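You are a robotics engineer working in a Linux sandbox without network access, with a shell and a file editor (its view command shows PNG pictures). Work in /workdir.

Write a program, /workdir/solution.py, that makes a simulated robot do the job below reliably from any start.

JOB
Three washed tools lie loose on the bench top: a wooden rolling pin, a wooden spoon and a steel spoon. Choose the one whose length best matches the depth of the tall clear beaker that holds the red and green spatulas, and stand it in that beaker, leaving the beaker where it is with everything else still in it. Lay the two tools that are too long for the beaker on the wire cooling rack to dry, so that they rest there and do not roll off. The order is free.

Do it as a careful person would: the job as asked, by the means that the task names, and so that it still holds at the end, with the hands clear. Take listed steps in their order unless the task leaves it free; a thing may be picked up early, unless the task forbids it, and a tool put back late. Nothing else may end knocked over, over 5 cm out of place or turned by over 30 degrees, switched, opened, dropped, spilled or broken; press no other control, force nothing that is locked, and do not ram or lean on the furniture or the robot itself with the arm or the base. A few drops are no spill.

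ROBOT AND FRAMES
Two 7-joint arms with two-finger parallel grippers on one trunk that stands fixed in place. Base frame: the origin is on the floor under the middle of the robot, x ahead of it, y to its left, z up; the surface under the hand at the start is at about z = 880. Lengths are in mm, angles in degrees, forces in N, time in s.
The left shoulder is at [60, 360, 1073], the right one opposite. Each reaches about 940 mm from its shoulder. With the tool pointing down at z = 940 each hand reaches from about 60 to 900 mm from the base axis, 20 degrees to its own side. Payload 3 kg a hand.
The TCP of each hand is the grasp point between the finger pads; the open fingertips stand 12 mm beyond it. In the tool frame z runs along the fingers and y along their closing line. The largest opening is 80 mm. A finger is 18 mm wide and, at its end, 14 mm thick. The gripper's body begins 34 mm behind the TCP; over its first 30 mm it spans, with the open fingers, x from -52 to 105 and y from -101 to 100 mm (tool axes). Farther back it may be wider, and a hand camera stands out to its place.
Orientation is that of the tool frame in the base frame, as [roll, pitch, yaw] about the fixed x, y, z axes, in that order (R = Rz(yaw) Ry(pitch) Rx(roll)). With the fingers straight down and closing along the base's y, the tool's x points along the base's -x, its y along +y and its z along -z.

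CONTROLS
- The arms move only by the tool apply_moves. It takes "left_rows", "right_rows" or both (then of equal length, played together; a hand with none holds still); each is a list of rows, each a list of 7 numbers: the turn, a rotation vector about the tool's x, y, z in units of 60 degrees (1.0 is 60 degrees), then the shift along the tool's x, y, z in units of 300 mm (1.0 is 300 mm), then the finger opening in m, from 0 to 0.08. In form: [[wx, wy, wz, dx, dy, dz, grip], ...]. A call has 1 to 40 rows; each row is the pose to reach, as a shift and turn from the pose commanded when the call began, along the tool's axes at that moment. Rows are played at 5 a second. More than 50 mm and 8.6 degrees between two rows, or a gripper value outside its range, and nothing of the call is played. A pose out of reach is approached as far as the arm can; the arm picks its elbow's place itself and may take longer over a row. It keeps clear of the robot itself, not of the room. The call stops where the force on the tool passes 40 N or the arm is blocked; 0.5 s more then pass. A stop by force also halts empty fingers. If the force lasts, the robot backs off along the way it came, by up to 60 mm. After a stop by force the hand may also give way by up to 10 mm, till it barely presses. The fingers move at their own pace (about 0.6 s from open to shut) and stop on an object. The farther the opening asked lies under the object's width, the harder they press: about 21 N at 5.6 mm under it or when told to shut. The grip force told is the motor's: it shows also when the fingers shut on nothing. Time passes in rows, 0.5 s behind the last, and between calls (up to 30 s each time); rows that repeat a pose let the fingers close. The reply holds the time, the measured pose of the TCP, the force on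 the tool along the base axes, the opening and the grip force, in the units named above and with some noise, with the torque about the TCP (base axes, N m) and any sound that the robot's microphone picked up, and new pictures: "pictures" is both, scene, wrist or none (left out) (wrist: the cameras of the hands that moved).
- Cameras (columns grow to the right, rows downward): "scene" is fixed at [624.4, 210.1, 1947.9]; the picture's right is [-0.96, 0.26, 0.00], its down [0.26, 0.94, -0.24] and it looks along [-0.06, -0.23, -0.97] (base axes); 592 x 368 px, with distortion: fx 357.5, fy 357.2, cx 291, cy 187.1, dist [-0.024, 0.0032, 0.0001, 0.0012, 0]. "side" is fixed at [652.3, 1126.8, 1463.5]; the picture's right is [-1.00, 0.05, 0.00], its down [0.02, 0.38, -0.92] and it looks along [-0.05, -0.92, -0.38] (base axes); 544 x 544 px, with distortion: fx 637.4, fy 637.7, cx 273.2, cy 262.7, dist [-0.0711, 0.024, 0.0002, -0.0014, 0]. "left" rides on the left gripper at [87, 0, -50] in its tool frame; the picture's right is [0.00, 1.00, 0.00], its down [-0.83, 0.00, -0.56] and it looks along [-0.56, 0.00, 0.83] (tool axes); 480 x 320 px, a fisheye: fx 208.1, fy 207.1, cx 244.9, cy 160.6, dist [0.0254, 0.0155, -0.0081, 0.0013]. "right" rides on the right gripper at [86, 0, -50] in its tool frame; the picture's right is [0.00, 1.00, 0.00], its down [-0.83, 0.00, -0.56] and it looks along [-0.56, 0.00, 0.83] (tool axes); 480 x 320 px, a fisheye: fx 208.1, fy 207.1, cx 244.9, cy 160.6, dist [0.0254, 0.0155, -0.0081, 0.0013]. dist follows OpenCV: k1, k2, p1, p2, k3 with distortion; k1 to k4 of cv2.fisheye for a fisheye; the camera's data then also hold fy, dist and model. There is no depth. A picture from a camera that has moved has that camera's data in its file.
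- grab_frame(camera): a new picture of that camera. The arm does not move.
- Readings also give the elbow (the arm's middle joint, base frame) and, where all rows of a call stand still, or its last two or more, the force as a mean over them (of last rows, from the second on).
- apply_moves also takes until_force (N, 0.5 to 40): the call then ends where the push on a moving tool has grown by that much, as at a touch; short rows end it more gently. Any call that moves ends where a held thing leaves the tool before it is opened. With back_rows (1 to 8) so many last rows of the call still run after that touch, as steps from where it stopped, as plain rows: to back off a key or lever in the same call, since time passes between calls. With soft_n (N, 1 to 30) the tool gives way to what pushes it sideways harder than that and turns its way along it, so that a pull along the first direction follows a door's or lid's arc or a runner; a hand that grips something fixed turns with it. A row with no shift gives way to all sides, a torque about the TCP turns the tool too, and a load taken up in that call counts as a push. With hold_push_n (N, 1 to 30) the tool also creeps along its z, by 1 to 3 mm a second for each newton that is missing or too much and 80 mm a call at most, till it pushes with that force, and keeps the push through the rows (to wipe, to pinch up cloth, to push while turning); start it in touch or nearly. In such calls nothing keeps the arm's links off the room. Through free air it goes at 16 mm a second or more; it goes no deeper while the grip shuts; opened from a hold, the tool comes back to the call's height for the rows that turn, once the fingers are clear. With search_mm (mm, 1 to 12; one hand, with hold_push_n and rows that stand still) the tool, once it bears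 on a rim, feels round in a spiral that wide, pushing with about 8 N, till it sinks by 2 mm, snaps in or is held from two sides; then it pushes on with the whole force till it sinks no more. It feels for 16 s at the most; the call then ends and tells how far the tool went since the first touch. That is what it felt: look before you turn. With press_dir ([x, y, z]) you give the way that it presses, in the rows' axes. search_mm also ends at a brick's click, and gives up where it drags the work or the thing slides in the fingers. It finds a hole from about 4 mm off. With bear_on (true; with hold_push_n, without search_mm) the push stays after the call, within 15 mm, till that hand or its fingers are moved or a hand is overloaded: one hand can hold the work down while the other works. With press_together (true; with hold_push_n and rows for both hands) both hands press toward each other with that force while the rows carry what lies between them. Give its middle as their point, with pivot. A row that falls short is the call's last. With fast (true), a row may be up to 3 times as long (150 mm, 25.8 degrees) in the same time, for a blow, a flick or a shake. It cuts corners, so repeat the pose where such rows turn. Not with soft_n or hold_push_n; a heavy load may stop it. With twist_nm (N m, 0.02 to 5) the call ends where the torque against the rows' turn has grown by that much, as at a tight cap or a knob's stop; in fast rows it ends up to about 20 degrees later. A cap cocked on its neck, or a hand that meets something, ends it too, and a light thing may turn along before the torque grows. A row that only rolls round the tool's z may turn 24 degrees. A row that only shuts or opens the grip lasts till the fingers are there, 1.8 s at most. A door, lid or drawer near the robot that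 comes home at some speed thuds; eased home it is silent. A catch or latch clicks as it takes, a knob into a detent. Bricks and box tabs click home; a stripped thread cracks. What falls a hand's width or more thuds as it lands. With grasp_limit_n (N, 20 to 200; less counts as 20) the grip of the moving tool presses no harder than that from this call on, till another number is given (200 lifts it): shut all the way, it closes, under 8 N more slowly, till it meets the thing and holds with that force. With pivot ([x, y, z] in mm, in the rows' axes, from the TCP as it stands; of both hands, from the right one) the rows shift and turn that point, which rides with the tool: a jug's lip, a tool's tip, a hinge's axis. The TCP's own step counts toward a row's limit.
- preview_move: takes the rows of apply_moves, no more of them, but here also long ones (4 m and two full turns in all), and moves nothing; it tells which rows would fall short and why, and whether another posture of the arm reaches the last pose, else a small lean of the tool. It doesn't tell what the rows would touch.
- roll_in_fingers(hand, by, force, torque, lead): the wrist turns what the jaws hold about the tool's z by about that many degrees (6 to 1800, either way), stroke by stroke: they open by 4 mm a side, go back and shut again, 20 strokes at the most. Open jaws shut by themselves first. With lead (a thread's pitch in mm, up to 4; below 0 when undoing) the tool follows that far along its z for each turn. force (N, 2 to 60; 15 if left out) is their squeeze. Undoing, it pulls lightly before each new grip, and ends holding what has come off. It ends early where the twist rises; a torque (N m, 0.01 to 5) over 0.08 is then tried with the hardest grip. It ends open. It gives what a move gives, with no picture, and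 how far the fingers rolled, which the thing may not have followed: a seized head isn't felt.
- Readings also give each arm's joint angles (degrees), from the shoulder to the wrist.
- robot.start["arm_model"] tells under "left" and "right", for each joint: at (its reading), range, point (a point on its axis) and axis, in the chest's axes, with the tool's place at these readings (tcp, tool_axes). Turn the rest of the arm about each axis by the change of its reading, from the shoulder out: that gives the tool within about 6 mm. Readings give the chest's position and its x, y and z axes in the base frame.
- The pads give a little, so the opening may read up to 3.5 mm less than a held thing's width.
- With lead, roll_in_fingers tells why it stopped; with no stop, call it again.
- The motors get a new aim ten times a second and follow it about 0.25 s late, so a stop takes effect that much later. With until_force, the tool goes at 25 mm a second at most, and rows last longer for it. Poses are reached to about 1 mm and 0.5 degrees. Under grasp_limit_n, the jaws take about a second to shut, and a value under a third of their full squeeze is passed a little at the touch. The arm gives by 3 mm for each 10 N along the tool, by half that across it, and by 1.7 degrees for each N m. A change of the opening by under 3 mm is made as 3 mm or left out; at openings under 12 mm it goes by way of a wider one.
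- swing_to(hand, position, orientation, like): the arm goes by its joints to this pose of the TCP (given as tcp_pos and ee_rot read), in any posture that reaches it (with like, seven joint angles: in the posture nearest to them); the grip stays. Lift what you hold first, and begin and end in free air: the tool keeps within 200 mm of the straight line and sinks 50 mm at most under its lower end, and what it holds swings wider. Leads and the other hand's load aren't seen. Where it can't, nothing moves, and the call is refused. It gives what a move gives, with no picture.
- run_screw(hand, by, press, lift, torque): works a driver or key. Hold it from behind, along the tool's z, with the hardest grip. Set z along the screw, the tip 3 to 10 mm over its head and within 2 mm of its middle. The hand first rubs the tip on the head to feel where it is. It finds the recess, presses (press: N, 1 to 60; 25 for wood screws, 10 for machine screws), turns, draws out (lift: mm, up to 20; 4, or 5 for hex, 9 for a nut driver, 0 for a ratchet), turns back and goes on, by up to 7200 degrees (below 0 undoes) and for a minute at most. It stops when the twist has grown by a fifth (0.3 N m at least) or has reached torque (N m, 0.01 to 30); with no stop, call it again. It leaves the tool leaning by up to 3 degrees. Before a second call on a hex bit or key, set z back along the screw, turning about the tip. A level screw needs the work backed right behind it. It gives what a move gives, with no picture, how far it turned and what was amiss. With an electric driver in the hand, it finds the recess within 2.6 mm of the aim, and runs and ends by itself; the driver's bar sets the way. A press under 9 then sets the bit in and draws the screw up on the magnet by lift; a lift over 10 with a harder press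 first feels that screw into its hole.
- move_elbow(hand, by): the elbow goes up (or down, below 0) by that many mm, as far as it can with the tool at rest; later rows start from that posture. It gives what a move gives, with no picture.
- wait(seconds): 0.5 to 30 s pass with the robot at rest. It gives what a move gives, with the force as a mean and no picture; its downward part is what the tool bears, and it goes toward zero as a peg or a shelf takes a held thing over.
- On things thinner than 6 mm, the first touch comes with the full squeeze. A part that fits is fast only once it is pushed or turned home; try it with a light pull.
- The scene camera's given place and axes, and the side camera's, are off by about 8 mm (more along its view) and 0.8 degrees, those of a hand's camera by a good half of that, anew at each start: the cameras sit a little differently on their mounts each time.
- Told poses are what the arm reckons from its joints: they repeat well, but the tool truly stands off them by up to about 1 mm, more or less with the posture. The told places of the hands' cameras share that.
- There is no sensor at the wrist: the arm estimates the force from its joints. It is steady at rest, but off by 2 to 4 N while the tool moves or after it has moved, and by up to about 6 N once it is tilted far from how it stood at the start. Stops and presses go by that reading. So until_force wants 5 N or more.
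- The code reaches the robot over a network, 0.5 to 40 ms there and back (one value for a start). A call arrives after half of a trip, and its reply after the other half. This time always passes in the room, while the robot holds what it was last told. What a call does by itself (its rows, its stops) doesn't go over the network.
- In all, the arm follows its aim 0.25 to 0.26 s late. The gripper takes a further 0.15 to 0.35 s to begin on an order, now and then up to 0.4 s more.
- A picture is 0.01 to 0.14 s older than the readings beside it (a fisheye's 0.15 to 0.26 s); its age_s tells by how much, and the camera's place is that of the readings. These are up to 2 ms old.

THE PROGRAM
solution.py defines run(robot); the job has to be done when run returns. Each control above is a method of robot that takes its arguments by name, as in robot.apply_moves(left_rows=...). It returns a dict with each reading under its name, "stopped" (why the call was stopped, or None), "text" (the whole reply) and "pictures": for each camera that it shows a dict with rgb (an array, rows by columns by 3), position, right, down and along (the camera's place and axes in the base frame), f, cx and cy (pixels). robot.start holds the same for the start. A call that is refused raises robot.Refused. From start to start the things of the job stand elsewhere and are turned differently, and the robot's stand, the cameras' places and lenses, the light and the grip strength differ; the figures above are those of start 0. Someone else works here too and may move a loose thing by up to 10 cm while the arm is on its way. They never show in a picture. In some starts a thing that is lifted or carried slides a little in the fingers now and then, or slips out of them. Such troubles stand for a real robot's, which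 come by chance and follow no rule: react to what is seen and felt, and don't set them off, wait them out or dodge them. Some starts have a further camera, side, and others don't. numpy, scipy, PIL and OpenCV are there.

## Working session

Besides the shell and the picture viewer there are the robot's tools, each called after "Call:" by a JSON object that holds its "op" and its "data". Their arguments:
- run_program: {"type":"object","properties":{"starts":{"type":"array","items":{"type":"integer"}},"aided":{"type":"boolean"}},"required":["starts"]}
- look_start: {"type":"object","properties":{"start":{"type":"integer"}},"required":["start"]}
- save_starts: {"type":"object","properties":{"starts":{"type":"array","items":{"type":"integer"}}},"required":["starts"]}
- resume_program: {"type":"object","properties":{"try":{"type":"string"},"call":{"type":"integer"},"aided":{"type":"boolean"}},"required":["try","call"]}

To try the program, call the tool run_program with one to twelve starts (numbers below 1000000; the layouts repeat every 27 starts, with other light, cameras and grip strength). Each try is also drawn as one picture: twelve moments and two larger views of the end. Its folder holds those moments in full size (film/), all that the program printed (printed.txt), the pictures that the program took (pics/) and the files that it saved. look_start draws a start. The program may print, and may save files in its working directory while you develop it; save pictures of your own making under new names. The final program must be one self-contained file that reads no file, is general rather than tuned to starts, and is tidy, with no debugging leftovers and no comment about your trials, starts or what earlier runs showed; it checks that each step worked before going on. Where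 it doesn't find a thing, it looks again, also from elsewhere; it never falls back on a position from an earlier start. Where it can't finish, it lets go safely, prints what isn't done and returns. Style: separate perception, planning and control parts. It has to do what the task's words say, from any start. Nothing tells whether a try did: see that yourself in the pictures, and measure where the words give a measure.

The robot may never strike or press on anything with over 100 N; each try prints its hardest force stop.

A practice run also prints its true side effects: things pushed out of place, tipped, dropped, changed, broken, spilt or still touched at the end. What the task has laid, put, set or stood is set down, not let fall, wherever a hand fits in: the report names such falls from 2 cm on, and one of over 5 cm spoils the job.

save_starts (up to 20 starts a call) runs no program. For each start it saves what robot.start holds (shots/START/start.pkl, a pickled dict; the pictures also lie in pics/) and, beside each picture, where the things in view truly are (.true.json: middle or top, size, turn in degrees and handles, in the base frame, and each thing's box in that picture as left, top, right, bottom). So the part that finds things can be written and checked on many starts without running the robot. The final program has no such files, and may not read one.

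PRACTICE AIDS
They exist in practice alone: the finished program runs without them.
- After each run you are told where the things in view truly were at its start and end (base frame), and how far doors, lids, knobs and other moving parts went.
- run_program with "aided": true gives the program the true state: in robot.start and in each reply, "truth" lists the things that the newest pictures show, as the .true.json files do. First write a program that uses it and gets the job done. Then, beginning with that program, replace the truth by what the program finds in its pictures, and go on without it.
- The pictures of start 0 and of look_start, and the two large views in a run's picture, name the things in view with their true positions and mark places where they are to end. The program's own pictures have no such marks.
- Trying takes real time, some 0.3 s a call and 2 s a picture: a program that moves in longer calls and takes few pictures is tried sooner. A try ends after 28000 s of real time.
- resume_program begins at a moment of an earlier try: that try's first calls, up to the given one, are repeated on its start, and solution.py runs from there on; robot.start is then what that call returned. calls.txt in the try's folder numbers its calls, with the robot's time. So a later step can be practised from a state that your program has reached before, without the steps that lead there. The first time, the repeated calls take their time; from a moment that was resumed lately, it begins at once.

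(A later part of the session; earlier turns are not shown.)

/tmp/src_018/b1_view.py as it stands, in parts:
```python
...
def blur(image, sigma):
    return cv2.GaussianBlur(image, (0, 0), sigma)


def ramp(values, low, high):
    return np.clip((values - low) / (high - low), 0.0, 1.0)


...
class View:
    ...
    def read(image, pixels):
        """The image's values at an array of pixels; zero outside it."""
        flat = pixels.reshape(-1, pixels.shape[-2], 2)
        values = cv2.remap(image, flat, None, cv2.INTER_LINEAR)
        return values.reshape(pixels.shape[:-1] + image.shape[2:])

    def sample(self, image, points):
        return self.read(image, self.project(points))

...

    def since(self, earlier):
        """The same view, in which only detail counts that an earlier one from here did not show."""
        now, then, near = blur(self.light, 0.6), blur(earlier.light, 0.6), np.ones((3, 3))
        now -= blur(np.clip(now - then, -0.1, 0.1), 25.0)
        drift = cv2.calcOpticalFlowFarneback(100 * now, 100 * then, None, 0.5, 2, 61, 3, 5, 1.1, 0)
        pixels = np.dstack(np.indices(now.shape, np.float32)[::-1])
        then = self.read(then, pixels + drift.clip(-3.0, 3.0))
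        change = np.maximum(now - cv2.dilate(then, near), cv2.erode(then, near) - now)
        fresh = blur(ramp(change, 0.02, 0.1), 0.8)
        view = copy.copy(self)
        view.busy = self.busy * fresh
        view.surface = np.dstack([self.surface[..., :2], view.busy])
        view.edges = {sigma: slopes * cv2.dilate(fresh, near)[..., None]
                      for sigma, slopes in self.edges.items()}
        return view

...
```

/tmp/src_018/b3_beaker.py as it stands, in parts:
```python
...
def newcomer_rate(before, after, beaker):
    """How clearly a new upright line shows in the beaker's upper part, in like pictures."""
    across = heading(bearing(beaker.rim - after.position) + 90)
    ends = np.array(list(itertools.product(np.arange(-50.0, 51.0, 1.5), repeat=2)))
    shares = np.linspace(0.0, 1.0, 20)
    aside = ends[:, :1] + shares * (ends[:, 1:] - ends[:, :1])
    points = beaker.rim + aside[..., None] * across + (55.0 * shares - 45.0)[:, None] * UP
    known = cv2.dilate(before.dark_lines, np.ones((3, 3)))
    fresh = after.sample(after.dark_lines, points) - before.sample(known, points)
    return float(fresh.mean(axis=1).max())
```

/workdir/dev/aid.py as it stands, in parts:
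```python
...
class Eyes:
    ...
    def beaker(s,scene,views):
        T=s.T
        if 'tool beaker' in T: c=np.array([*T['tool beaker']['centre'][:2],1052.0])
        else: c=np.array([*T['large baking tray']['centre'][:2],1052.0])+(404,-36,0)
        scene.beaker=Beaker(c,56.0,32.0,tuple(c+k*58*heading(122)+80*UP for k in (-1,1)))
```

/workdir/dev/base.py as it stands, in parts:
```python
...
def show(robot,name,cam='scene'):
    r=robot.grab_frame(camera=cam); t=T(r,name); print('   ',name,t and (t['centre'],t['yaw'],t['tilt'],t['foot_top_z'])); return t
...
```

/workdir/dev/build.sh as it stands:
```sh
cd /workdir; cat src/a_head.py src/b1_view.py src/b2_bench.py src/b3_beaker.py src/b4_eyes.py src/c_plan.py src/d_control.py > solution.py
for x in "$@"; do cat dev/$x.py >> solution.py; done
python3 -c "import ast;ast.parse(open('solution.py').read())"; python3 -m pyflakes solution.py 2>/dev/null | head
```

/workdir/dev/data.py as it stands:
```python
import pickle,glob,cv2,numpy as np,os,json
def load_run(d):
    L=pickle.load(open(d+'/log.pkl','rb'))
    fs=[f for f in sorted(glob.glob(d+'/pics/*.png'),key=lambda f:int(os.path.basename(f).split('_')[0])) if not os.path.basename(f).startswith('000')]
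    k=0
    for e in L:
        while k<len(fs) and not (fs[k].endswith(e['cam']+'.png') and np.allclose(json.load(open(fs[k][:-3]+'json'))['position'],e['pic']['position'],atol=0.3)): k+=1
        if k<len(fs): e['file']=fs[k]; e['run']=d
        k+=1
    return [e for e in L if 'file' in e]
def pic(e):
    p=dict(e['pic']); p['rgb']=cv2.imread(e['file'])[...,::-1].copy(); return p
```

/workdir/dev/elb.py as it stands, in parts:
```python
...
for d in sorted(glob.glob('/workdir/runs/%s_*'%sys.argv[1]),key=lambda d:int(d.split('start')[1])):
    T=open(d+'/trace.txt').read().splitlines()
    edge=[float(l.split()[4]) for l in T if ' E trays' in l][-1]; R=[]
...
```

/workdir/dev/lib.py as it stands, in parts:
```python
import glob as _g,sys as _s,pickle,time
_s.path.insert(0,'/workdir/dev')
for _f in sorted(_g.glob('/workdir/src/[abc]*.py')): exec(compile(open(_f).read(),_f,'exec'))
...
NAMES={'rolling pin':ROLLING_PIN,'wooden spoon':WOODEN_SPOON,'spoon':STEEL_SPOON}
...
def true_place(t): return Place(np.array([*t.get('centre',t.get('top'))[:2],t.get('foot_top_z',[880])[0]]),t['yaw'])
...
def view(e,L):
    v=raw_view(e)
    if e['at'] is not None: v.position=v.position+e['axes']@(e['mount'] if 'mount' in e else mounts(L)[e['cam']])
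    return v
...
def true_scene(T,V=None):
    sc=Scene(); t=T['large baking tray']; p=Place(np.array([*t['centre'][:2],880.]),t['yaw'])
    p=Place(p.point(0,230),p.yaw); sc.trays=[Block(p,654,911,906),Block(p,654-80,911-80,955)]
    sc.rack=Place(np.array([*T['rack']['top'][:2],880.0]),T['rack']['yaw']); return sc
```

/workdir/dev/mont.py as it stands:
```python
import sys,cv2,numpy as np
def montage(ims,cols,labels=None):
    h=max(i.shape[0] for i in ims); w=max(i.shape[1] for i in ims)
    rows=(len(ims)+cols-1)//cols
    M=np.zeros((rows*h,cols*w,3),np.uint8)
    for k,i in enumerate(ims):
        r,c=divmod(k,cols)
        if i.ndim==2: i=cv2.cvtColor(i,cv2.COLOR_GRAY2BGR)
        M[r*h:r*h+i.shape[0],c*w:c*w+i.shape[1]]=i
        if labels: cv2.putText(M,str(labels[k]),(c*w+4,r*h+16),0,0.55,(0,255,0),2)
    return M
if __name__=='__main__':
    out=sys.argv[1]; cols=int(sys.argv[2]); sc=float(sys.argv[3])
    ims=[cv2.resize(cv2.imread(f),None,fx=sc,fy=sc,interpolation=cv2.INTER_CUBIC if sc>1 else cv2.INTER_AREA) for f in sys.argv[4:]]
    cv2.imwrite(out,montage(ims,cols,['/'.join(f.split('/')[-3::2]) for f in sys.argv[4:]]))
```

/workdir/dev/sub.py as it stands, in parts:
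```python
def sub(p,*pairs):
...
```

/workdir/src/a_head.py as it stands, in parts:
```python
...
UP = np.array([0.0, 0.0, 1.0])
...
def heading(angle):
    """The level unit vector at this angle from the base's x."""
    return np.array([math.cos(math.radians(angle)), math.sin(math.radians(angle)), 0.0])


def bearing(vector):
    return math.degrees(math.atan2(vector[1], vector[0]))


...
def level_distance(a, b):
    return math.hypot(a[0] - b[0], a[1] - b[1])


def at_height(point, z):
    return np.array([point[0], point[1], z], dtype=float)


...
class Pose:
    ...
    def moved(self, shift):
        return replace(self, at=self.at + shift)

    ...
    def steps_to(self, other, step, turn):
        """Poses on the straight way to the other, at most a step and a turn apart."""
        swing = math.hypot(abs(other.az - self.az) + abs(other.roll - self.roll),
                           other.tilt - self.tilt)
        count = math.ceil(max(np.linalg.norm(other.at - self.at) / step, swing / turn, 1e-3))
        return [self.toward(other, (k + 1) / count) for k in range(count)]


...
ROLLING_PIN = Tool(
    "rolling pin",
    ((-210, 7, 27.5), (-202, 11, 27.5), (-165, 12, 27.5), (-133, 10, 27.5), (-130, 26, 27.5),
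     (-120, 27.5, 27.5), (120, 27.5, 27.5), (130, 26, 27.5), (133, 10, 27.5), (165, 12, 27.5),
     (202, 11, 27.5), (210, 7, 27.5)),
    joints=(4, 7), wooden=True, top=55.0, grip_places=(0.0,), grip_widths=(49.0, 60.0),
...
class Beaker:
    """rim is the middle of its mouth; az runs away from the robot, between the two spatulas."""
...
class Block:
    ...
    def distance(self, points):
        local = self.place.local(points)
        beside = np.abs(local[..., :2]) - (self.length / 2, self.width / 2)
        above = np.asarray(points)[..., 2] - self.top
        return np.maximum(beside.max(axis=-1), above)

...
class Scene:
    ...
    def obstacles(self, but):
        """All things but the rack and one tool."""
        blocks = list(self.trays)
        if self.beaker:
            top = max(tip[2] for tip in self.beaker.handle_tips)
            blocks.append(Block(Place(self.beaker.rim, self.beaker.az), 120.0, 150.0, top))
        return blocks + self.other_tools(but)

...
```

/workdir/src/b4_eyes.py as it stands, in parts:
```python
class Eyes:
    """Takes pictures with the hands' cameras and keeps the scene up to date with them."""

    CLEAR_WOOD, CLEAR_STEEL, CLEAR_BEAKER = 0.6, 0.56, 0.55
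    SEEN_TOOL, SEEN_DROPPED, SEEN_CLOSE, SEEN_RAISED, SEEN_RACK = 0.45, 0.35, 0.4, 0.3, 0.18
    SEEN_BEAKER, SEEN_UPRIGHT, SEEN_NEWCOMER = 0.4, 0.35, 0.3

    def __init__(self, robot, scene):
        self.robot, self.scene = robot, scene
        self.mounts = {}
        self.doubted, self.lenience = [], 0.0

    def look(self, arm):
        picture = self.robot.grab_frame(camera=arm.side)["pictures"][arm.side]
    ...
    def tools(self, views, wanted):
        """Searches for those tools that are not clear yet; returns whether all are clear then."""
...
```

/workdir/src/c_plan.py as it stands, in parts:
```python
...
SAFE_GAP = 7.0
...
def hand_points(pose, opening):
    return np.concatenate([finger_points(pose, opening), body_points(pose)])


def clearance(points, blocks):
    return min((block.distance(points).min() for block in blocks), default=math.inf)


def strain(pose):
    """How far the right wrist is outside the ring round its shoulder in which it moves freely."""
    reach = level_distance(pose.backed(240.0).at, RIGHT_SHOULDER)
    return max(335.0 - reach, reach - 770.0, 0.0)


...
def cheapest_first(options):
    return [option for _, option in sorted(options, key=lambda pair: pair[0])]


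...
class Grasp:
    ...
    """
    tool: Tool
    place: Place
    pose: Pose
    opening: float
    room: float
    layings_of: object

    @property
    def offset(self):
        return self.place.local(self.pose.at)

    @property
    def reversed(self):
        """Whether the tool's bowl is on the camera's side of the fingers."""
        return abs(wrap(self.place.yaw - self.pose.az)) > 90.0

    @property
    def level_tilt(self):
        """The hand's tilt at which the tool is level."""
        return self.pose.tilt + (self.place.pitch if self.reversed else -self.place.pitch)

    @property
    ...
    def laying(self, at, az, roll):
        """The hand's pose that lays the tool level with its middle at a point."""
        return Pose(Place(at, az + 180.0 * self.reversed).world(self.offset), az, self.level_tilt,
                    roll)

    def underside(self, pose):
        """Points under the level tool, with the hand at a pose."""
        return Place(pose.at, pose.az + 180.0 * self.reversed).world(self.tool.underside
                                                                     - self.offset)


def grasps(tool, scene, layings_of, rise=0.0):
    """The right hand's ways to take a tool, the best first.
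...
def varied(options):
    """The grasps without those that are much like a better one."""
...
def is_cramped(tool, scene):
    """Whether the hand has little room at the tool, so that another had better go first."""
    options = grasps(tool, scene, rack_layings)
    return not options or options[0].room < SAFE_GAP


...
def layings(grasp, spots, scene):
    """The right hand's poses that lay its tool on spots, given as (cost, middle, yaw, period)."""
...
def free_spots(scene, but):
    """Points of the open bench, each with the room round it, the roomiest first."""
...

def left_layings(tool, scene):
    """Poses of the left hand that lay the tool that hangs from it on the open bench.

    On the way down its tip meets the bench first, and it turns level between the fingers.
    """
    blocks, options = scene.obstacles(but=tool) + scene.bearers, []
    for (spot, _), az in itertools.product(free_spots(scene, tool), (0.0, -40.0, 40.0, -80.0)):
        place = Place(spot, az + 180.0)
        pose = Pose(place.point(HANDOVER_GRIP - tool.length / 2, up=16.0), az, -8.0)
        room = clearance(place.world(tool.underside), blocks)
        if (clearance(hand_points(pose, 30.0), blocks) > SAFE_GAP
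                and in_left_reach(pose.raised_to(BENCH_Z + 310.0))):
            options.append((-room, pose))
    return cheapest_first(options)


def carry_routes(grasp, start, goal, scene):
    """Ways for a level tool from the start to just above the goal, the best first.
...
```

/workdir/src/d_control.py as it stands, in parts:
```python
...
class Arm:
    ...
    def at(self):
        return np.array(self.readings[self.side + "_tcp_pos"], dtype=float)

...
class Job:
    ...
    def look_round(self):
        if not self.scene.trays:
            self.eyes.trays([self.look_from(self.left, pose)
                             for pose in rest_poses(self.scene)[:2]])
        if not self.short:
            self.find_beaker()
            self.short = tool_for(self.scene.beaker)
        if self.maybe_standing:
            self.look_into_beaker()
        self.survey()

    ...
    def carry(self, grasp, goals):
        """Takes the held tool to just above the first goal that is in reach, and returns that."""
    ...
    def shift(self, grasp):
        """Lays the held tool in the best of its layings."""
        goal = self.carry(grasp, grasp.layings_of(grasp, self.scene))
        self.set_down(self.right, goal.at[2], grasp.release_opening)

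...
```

View /tmp/m.png

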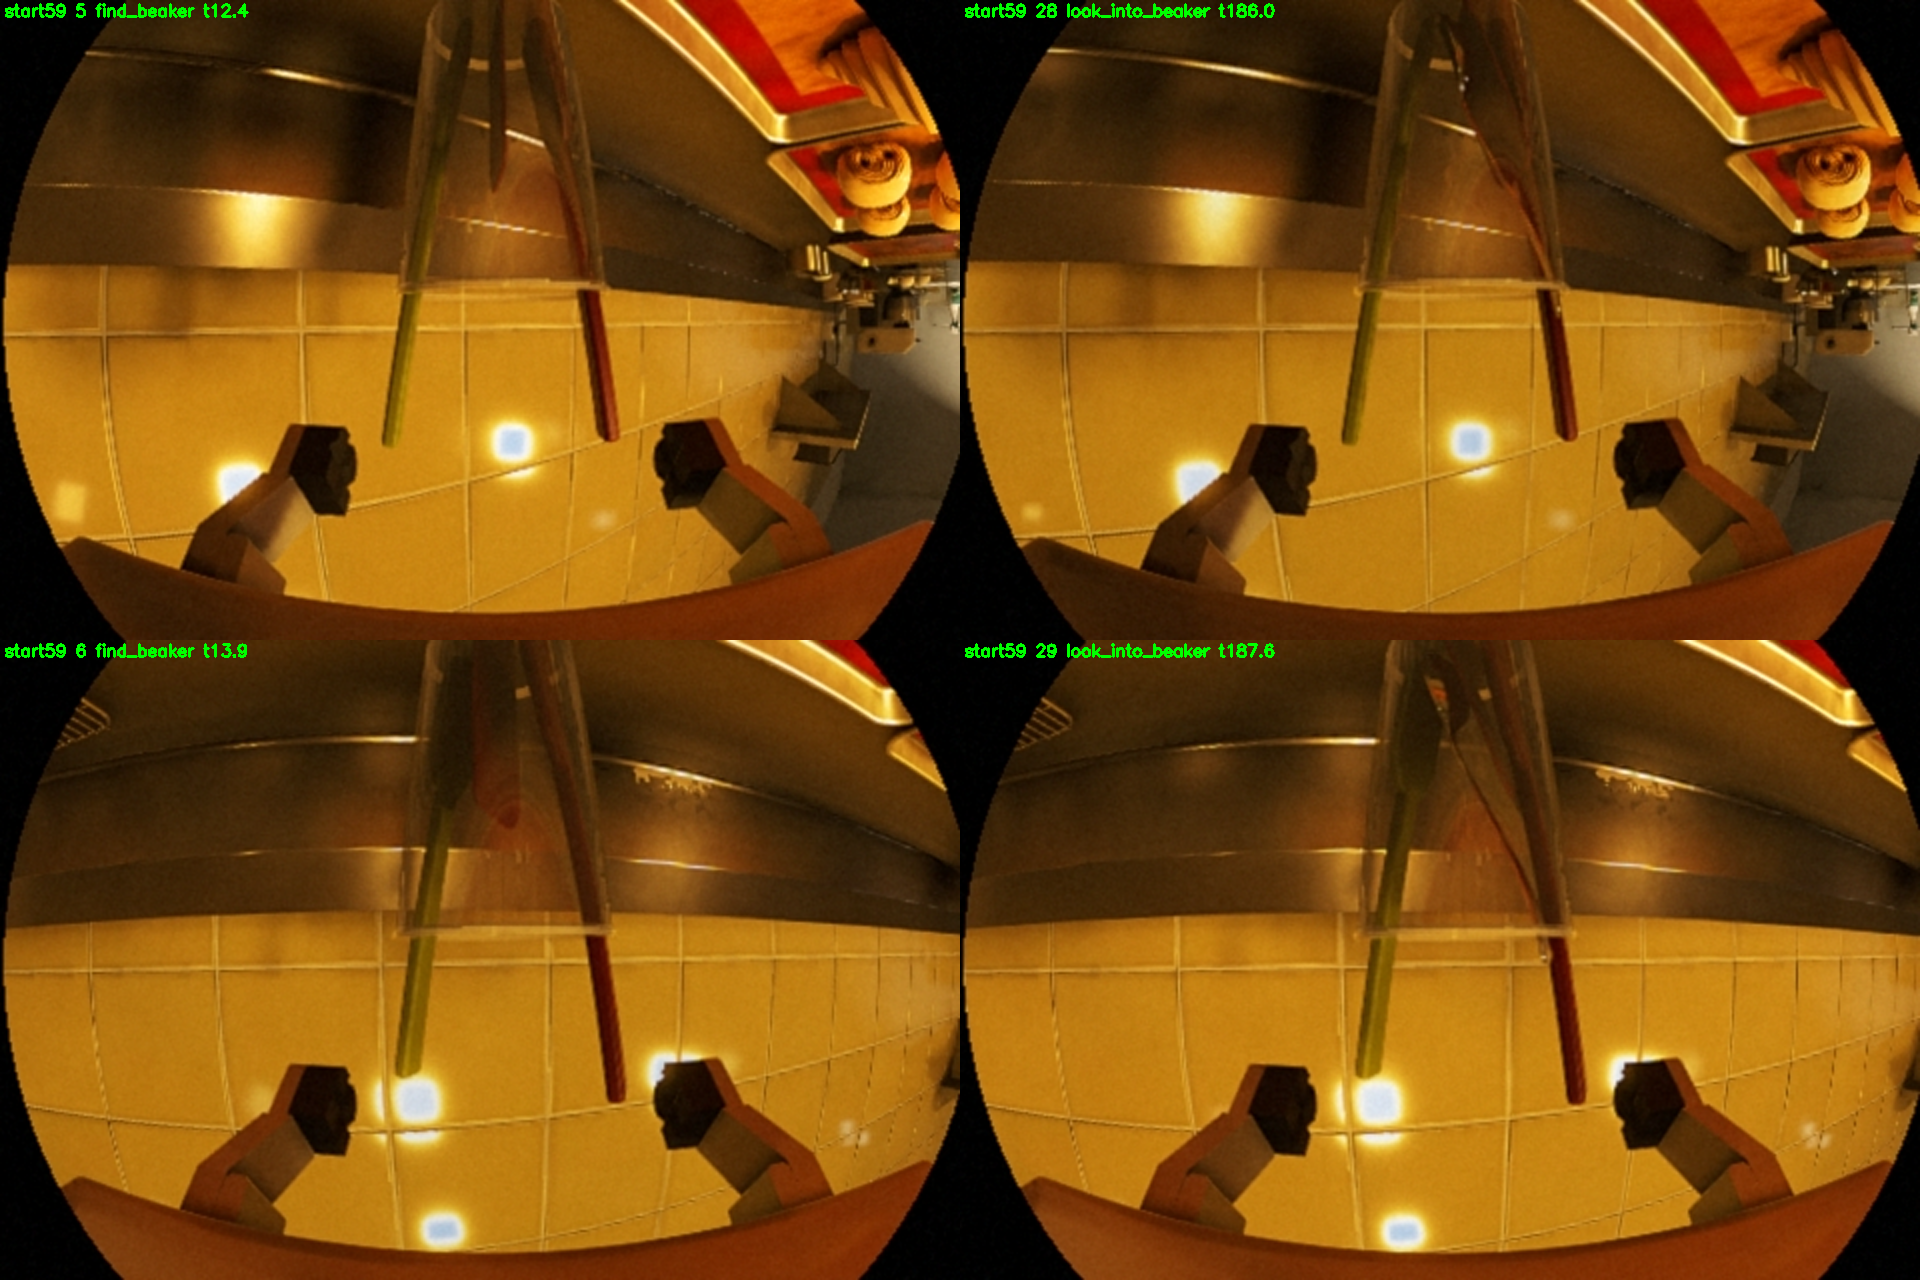

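```bash
cd /workdir; cat dev/lib.py; cat > dev/evn.py <<'E'
import sys,re; sys.path.insert(0,'/workdir/dev')
from lib import *
def rate(before,after,beaker,lo,hi,n,kind):
    across = heading(bearing(beaker.rim - after.position) + 90)
    ends = np.array(list(itertools.product(np.arange(-50.0, 51.0, 1.5), repeat=2)))
    shares = np.linspace(0.0, 1.0, n)
    aside = ends[:, :1] + shares * (ends[:, 1:] - ends[:, :1])
    points = beaker.rim + aside[..., None] * across + ((hi-lo) * shares + lo)[:, None] * UP
    if kind=='dark':
        known = cv2.dilate(before.dark_lines, np.ones((3, 3)))
        fresh = after.sample(after.dark_lines, points) - before.sample(known, points)
    else:
        fresh = after.sample(change(before,after),points)
    return float(fresh.mean(axis=1).max())
def change(earlier,s):
    now, then, near = blur(s.light, 0.6), blur(earlier.light, 0.6), np.ones((3, 3))
    now -= blur(np.clip(now - then, -0.1, 0.1), 25.0)
    drift = cv2.calcOpticalFlowFarneback(100 * now, 100 * then, None, 0.5, 2, 61, 3, 5, 1.1, 0)
    pixels = np.dstack(np.indices(now.shape, np.float32)[::-1])
    then = s.read(then, pixels + drift.clip(-3.0, 3.0))
    change = np.maximum(now - cv2.dilate(then, near), cv2.erode(then, near) - now)
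    return blur(ramp(change, 0.02, 0.1), 0.8)
for d in sorted(glob.glob('/workdir/runs/01[5-9]_*')+glob.glob('/workdir/runs/02*_*')):
    if not os.path.exists(d+'/log.pkl'): continue
    L=load_run(d); B=[e for e in L if e['tag']=='find_beaker']
    if len(B)<2: continue
    T=open(d+'/trace.txt').read()
    m=re.findall(r'measure_beaker True \[(.*?)\]',T)
    bk=Beaker(np.array(eval(m[min(1,len(m)-1)])),54,0,(),1)
    for i,e in enumerate(L):
        if e['tag']!='look_into_beaker': continue
        b=min(B[-2:],key=lambda b:np.linalg.norm(b['at']-e['at']))
        if np.linalg.norm(b['at']-e['at'])>10: continue
        # truth: next time the spoon is seen
        nxt=[x for x in L[i:] if 'spoon' in x['seen']]
        c=nxt[0]['T']['spoon']['centre'] if nxt else None
        lab='?' if c is None else int(level_distance(c,bk.rim)<50 and 960<c[2]<1000)
        vb,va=view(b),view(e)
        print(os.path.basename(d),i,B[-2:].index(b) if False else int(b is B[-1]),lab,*['%.2f'%rate(vb,va,bk,*a) for a in((-45,10,20,'dark'),(-100,10,30,'dark'),(-45,10,20,'ch'),(-100,10,30,'ch'),(-130,0,30,'ch'))],flush=True)
E
grep -n "^def " dev/lib.py
```

```text
import glob as _g,sys as _s,pickle,time
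_s.path.insert(0,'/workdir/dev')
for _f in sorted(_g.glob('/workdir/src/[abc]*.py')): exec(compile(open(_f).read(),_f,'exec'))
from data import load_run,pic
from mont import montage
def start_view(st,side):
    R=Rotation.from_euler('xyz',st[side+'_ee_rot'],degrees=True).as_matrix()
    return View(st['pictures'][side],(np.array(st[side+'_tcp_pos']),R,st[side+'_width']))
def raw_view(e): return View(pic(e),(e['at'],e['axes'],e['width']) if e['at'] is not None else None)
NAMES={'rolling pin':ROLLING_PIN,'wooden spoon':WOODEN_SPOON,'spoon':STEEL_SPOON}
KEY={v:k for k,v in NAMES.items()}
def true_place(t): return Place(np.array([*t.get('centre',t.get('top'))[:2],t.get('foot_top_z',[880])[0]]),t['yaw'])
def perr(p,t,period=360):
    l=true_place(t).local(p.at); return np.round([l[0],l[1],wrap(p.yaw-t['yaw'],period)],1)
_M={}
def mounts(L):
    d=L[0]['run']
    if d not in _M:
        _M[d]={}
        for side in('left','right'):
            E=[e for e in L if e['cam']==side and e['width']>79][:2]
            _M[d][side]=mount_error(raw_view(E[0]))
    return _M[d]
def view(e,L):
    v=raw_view(e)
    if e['at'] is not None: v.position=v.position+e['axes']@(e['mount'] if 'mount' in e else mounts(L)[e['cam']])
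    return v
def surveys(L):
    I=[i for i,e in enumerate(L) if e['tag']=='survey' and e['cam']=='scene']
    return [L[i-3:i+1] for i in I]
def draw_top(top,places):
    im=np.dstack([sum(w*v.read(v.rgb,p)[...,c] for v,p,w in zip(top.views,top.pixels,top.weights))/(sum(top.weights)+1e-9) for c in(2,1,0)]).astype(np.uint8).copy()
    for P,col in places:
        cv2.polylines(im,[((np.array(P)[:,:2]-top.low)/top.step)[:,::-1].round().astype(np.int32)],True,col,1)
    return im
def box(p,l,w): return [p.point(a*l/2,b*w/2) for a,b in((1,1),(-1,1),(-1,-1),(1,-1))]
def outl(t,p): return [p.point(a,h) for a,h,_ in t.profile]+[p.point(a,-h) for a,h,_ in t.profile[::-1]]
RUNS=sorted(_g.glob('/workdir/runs/008*')+_g.glob('/workdir/runs/009_start[125]')+_g.glob('/workdir/runs/010*'))
def new_surveys(L):
    out=[]
    for e in L:
        if e['tag']!='survey': continue
        if e['cam']=='left': out.append([])
        out[-1].append(e)
    return out
def true_scene(T,V=None):
    sc=Scene(); t=T['large baking tray']; p=Place(np.array([*t['centre'][:2],880.]),t['yaw'])
    p=Place(p.point(0,230),p.yaw); sc.trays=[Block(p,654,911,906),Block(p,654-80,911-80,955)]
    sc.rack=Place(np.array([*T['rack']['top'][:2],880.0]),T['rack']['yaw']); return sc
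6:def start_view(st,side):
9:def raw_view(e): return View(pic(e),(e['at'],e['axes'],e['width']) if e['at'] is not None else None)
12:def true_place(t): return Place(np.array([*t.get('centre',t.get('top'))[:2],t.get('foot_top_z',[880])[0]]),t['yaw'])
13:def perr(p,t,period=360):
16:def mounts(L):
24:def view(e,L):
28:def surveys(L):
31:def draw_top(top,places):
36:def box(p,l,w): return [p.point(a*l/2,b*w/2) for a,b in((1,1),(-1,1),(-1,-1),(1,-1))]
37:def outl(t,p): return [p.point(a,h) for a,h,_ in t.profile]+[p.point(a,-h) for a,h,_ in t.profile[::-1]]
39:def new_surveys(L):
46:def true_scene(T,V=None):
```

```bash
cd /workdir; sed -i 's/view(b),view(e)/view(b,L),view(e,L)/; s/import sys,re;/import sys,re,os,glob;/; s/B\[-2:\].index(b) if False else //' dev/evn.py; timeout 550 python3 dev/evn.py > /tmp/evn.txt 2>&1; sort -k4,4 -k8,8n /tmp/evn.txt | paste - - | cut -c1-140
```

```text
021_start36 15 1 0 -0.00 -0.02 0.03 0.02 0.02	021_start51 24 1 0 -0.01 -0.01 0.03 0.03 0.03
021_start51 23 0 0 0.00 -0.00 0.05 0.04 0.13	020_start63 16 1 0 0.01 -0.01 0.08 0.05 0.04
015_start9 14 0 0 0.01 0.02 0.06 0.07 0.08	021_start63 25 1 0 0.02 -0.01 0.10 0.07 0.08
015_start9 15 1 0 0.00 -0.00 0.06 0.09 0.11	021_start36 14 0 0 -0.01 -0.01 0.11 0.09 0.13
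021_start63 24 0 0 0.12 0.07 0.11 0.09 0.15	020_start63 15 0 0 -0.01 -0.02 0.09 0.12 0.09
021_start57 16 1 0 0.01 0.01 0.18 0.18 0.18	021_start57 15 0 0 0.02 0.01 0.20 0.24 0.35
021_start62 32 0 0 0.12 0.09 0.43 0.26 0.22	021_start62 33 1 0 0.31 0.22 0.20 0.31 0.42
019_start48 15 0 1 0.06 0.10 0.16 0.40 0.54	019_start41 15 0 1 0.26 0.23 0.39 0.54 0.61
022_start59 29 1 1 0.29 0.34 0.62 0.57 0.63	015_start4 18 0 1 0.37 0.25 0.58 0.58 0.53
019_start45 27 0 1 0.45 0.35 0.69 0.59 0.65	021_start36 25 0 1 0.53 0.36 0.74 0.59 0.56
019_start43 29 0 1 0.36 0.28 0.65 0.60 0.64	019_start49 22 0 1 0.04 0.06 0.53 0.60 0.70
020_start55 28 0 1 0.09 0.09 0.64 0.60 0.74	022_start59 28 0 1 0.10 0.12 0.62 0.60 0.80
020_start54 20 0 1 0.03 0.07 0.55 0.61 0.70	020_start62 28 1 1 0.44 0.44 0.79 0.61 0.67
020_start61 16 0 1 0.01 0.09 0.46 0.62 0.71	020_start62 27 0 1 0.09 0.08 0.60 0.62 0.74
019_start44 26 0 1 0.03 0.07 0.60 0.63 0.73	015_start10 22 0 1 0.54 0.29 0.73 0.64 0.69
019_start46 21 0 1 0.46 0.24 0.75 0.64 0.54	020_start58 23 0 1 0.24 0.17 0.55 0.64 0.70
015_start20 15 0 1 0.07 0.10 0.63 0.66 0.74	020_start57 15 0 1 0.02 0.09 0.60 0.66 0.72
018_start22 83 0 1 0.56 0.38 0.69 0.67 0.66	015_start6 16 0 1 0.56 0.41 0.70 0.68 0.70
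020_start56 24 0 1 0.47 0.21 0.69 0.68 0.67	019_start42 16 0 1 0.55 0.39 0.70 0.69 0.68
019_start51 48 0 1 0.59 0.37 0.76 0.69 0.74	022_start45 51 0 1 0.53 0.35 0.70 0.69 0.67
022_start62 28 0 1 0.49 0.32 0.75 0.69 0.74	015_start11 25 0 1 0.58 0.34 0.70 0.71 0.71
016_start13 87 0 1 0.50 0.39 0.70 0.71 0.69	019_start40 16 0 1 0.57 0.41 0.77 0.71 0.70
019_start49 23 1 1 0.51 0.56 0.77 0.71 0.71	022_start12 24 0 1 0.10 0.20 0.63 0.71 0.74
020_start60 24 0 1 0.59 0.32 0.70 0.72 0.73	020_start55 29 1 1 0.53 0.58 0.82 0.74 0.77
020_start64 23 0 1 0.56 0.37 0.80 0.74 0.73	020_start61 17 1 1 0.64 0.59 0.89 0.75 0.77
019_start52 16 0 1 0.62 0.36 0.82 0.77 0.76	021_start63 35 0 1 0.59 0.36 0.84 0.77 0.77
022_start12 25 1 1 0.69 0.56 0.84 0.77 0.79	022_start23 16 0 1 0.58 0.35 0.74 0.77 0.75
015_start20 16 1 1 0.65 0.60 0.88 0.78 0.82	019_start44 27 1 1 0.65 0.62 0.82 0.78 0.81
020_start57 16 1 1 0.68 0.57 0.79 0.78 0.78	022_start51 26 0 1 0.59 0.31 0.77 0.78 0.79
020_start59 20 0 1 0.61 0.34 0.79 0.79 0.79	019_start50 16 0 1 0.55 0.37 0.86 0.80 0.73
020_start54 21 1 1 0.63 0.61 0.86 0.80 0.78	020_start58 24 1 1 0.61 0.54 0.85 0.81 0.79
021_start57 28 0 1 0.48 0.21 0.78 0.81 0.81	019_start48 16 1 1 0.71 0.62 0.93 0.89 0.84
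015_start2 44 0 1 0.80 0.56 0.96 0.90 0.88	019_start41 16 1 1 0.84 0.73 0.95 0.93 0.89
020_start65 20 0 1 0.84 0.72 0.92 0.93 0.90	
```

```bash
cd /workdir; cp -r src /tmp/src_022; cat dev/sub.py; python3 - <<'E'
import sys; sys.path.insert(0,'dev')
from sub import sub
sub('src/b1_view.py',
('''    def since(self, earlier):
        """The same view, in which only detail counts that an earlier one from here did not show."""
        now, then''','''    def changes(self, earlier):
        """1 on detail that differs from an earlier view from the same pose."""
        now, then'''),
('''        fresh = blur(ramp(change, 0.02, 0.1), 0.8)
        view = copy.copy(self)
''','''        return blur(ramp(change, 0.02, 0.1), 0.8)

    def since(self, earlier):
        """The same view, in which only detail counts that an earlier one from here did not show."""
        view, fresh = copy.copy(self), self.changes(earlier)
'''),
('''        view.edges = {sigma: slopes * cv2.dilate(fresh, near)[..., None]''','''        view.edges = {sigma: slopes * cv2.dilate(fresh, np.ones((3, 3)))[..., None]'''))
sub('src/b3_beaker.py',
('''shows in the beaker's upper part, in like pictures.''','''shows in the beaker, in pictures from one pose.'''),
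('''np.linspace(0.0, 1.0, 20)
    aside''','''np.linspace(0.0, 1.0, 30)
    aside'''),
('''(55.0 * shares - 45.0)[:, None] * UP
    known = cv2.dilate(before.dark_lines, np.ones((3, 3)))
    fresh = after.sample(after.dark_lines, points) - before.sample(known, points)
    return float(fresh.mean(axis=1).max())''','''(110.0 * shares - 100.0)[:, None] * UP
    return float(after.sample(after.changes(before), points).mean(axis=1).max())'''))
sub('src/b4_eyes.py',('SEEN_NEWCOMER = 0.4, 0.35, 0.3','SEEN_NEWCOMER = 0.4, 0.35, 0.43'))
sub('src/c_plan.py',
('''    @property
    def release_opening(self):''','''    @property
    def shallow(self):
        """Whether leaning fingers hold the pin by their tips, from which it could roll away."""
        return self.tool is ROLLING_PIN and abs(self.pose.roll) > 5.0

    @property
    def release_opening(self):'''),
('''    """Whether the hand has little room at the tool, so that another had better go first."""
    options = grasps(tool, scene, rack_layings)
    return not options or options[0].room < SAFE_GAP''','''    """Whether the hand has little room at the tool, so that another had better go first."""
    options = grasps(tool, scene, rack_layings)
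    return not options or options[0].room < SAFE_GAP or options[0].shallow'''),
('''def left_layings(tool, scene):''','''def nearby_layings(grasp, scene):
    """Poses that draw a tool to a spot close by, at which upright fingers can take it anew."""
    poses = [grasp.laying(spot, grasp.pose.az, 0.0) for spot, _ in free_spots(scene, grasp.tool)]
    blocks, options = scene.obstacles(but=grasp.tool) + scene.bearers, []
    for pose in poses:
        way = np.array([grasp.underside(step) for step in grasp.pose.steps_to(pose, 15.0, 5.0)])
        gaps = np.min([block.distance(way * (1, 1, 0)) for block in blocks], axis=(0, 2))
        if (gaps[-1] > 25.0 and not strain(pose.moved(-15.0 * heading(0.0)))
                and clearance(hand_points(pose, grasp.tool.opening), blocks) > 2 * SAFE_GAP):
            options.append((len(way) + 10.0 * (gaps < 22.0).sum(), pose))
    return cheapest_first(options)


def left_layings(tool, scene):'''))
sub('src/d_control.py',
('''        """Lays the held tool in the best of its layings."""
        goal = self.carry(grasp, grasp.layings_of(grasp, self.scene))
''','''        """Lays the held tool in the best of its layings, or close by for a better grasp."""
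        goals = grasp.layings_of(grasp, self.scene)
        if grasp.shallow and self.tries[grasp.tool] < 6:
            goals = nearby_layings(grasp, self.scene)[:8] + goals
        goal = self.carry(grasp, goals)
'''))
E
cat > dev/evp.py <<'E'
import sys; sys.path.insert(0,'/workdir/dev')
from lib import *
for r in sys.argv[1:]:
    L=load_run('/workdir/runs/'+r); e=[e for e in L if e['tag']=='survey'][2]; T=e['T']
    sc=true_scene(T)
    for keep in (['rolling pin','wooden spoon'],['rolling pin']):
        sc.tools={NAMES[k]:true_place(T[k]) for k in keep}
        sc.tools={k:replace(p,at=at_height(p.at,880)) for k,p in sc.tools.items()}
        for g in varied(grasps(ROLLING_PIN,sc,rack_layings))[:2]:
            t=time.time(); P=nearby_layings(g,sc)
            print(r,len(keep),'grasp',g.pose.at.round(),round(g.pose.az),g.pose.roll,'n',len(P),[p.at.round().tolist() for p in P[:3]],'%.1f'%(time.time()-t))
            if P: print('    ',[(p.at.round().tolist(),round(p.az),round(p.roll)) for p in carry_routes(g,g.pose,P[0],sc)[0]])
E
python3 dev/evp.py 022_start23 019_start52 020_start63
```

```text
def sub(p,*pairs):
    s=open(p).read()
    for a,b in pairs:
        if isinstance(a,tuple):
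            i=s.index(a[0]); j=s.index(a[1],i) if a[1] else len(s); s=s[:i]+b+s[j:]
        else:
            assert a in s,(p,a); s=s.replace(a,b)
    open(p,'w').write(s)
022_start23 2 grasp [ 314. -296.  913.] 92 22.0 n 0 [] 0.1
022_start23 2 grasp [ 314. -296.  913.] -88 -22.0 n 0 [] 0.1
022_start23 1 grasp [ 314. -296.  913.] 92 22.0 n 19 [[402.0, -286.0, 913.0], [402.0, -246.0, 913.0], [442.0, -326.0, 913.0]] 0.1
     [([314.0, -296.0, 918.0], 92, 22), ([402.0, -286.0, 918.0], 92, 0)]
022_start23 1 grasp [ 314. -296.  913.] -88 -22.0 n 19 [[402.0, -286.0, 913.0], [402.0, -246.0, 913.0], [442.0, -326.0, 913.0]] 0.1
     [([314.0, -296.0, 918.0], -88, -22), ([402.0, -286.0, 918.0], -88, 0)]
019_start52 2 grasp [ 319. -253.  913.] 75 22.0 n 23 [[402.0, -247.0, 913.0], [402.0, -287.0, 913.0], [362.0, -167.0, 913.0]] 0.1
     [([319.0, -253.0, 918.0], 75, 22), ([402.0, -247.0, 918.0], 75, 0)]
019_start52 2 grasp [ 317. -252.  906.] 75 0.0 n 22 [[400.0, -246.0, 906.0], [360.0, -166.0, 906.0], [400.0, -206.0, 906.0]] 0.1
     [([317.0, -252.0, 912.0], 75, 0), ([400.0, -246.0, 912.0], 75, 0)]
019_start52 1 grasp [ 319. -253.  913.] 75 22.0 n 37 [[402.0, -287.0, 913.0], [402.0, -247.0, 913.0], [402.0, -207.0, 913.0]] 0.1
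     [([319.0, -253.0, 918.0], 75, 22), ([402.0, -287.0, 918.0], 75, 0)]
019_start52 1 grasp [ 317. -252.  906.] 75 0.0 n 36 [[400.0, -246.0, 906.0], [400.0, -206.0, 906.0], [360.0, -166.0, 906.0]] 0.0
     [([317.0, -252.0, 912.0], 75, 0), ([400.0, -246.0, 912.0], 75, 0)]
020_start63 2 grasp [ 543. -559.  906.] 6 0.0 n 2 [[440.0, -426.0, 906.0], [440.0, -386.0, 906.0]] 0.1
     [([543.0, -559.0, 912.0], 6, 0), ([538.0, -487.0, 912.0], 6, 0), ([538.0, -487.0, 922.0], 6, 0), ([530.0, -386.0, 922.0], 6, 0), ([440.0, -426.0, 923.0], 6, 0)]
020_start63 2 grasp [ 543. -561.  913.] 6 22.0 n 2 [[440.0, -429.0, 913.0], [440.0, -389.0, 913.0]] 0.1
     [([543.0, -561.0, 918.0], 6, 22), ([538.0, -488.0, 918.0], 6, 22), ([538.0, -488.0, 929.0], 6, 22), ([530.0, -386.0, 929.0], 6, 22), ([440.0, -429.0, 929.0], 6, 0)]
020_start63 1 grasp [ 543. -559.  906.] 6 0.0 n 16 [[440.0, -426.0, 906.0], [440.0, -386.0, 906.0], [400.0, -266.0, 906.0]] 0.1
     [([543.0, -559.0, 912.0], 6, 0), ([538.0, -487.0, 912.0], 6, 0), ([538.0, -487.0, 922.0], 6, 0), ([530.0, -386.0, 922.0], 6, 0), ([440.0, -426.0, 923.0], 6, 0)]
020_start63 1 grasp [ 543. -561.  913.] 6 22.0 n 16 [[440.0, -429.0, 913.0], [440.0, -389.0, 913.0], [400.0, -269.0, 913.0]] 0.1
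     [([543.0, -561.0, 918.0], 6, 22), ([538.0, -488.0, 918.0], 6, 22), ([538.0, -488.0, 929.0], 6, 22), ([530.0, -386.0, 929.0], 6, 22), ([440.0, -429.0, 929.0], 6, 0)]
```

```bash
cd /workdir; python3 - <<'E'
import sys; sys.path.insert(0,'dev')
from sub import sub
sub('src/c_plan.py',
('abs(self.pose.roll) > 5.0','abs(self.pose.roll) > 10.0'),
('''    def shallow(self):
        """Whether leaning fingers hold the pin by their tips, from which it could roll away."""''','''    def leaning(self):
        """Whether the fingers lean so far on the pin that a slip would send it rolling."""'''),
('options[0].shallow','options[0].leaning'),
('''    poses = [grasp.laying(spot, grasp.pose.az, 0.0) for spot, _ in free_spots(scene, grasp.tool)]
    blocks, options = scene.obstacles(but=grasp.tool) + scene.bearers, []
    for pose in poses:
''','''    blocks, options = scene.obstacles(but=grasp.tool) + scene.bearers, []
    for spot, _ in free_spots(scene, grasp.tool):
        pose = grasp.laying(spot, grasp.pose.az, 0.0)
'''),
('not strain(pose.moved(-15.0 * heading(0.0)))','not strain(pose)'))
sub('src/d_control.py',('grasp.shallow','grasp.leaning'))
E
sh dev/build.sh log peek; awk 'length>100' src/*.py
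```

```text
(no output)
```

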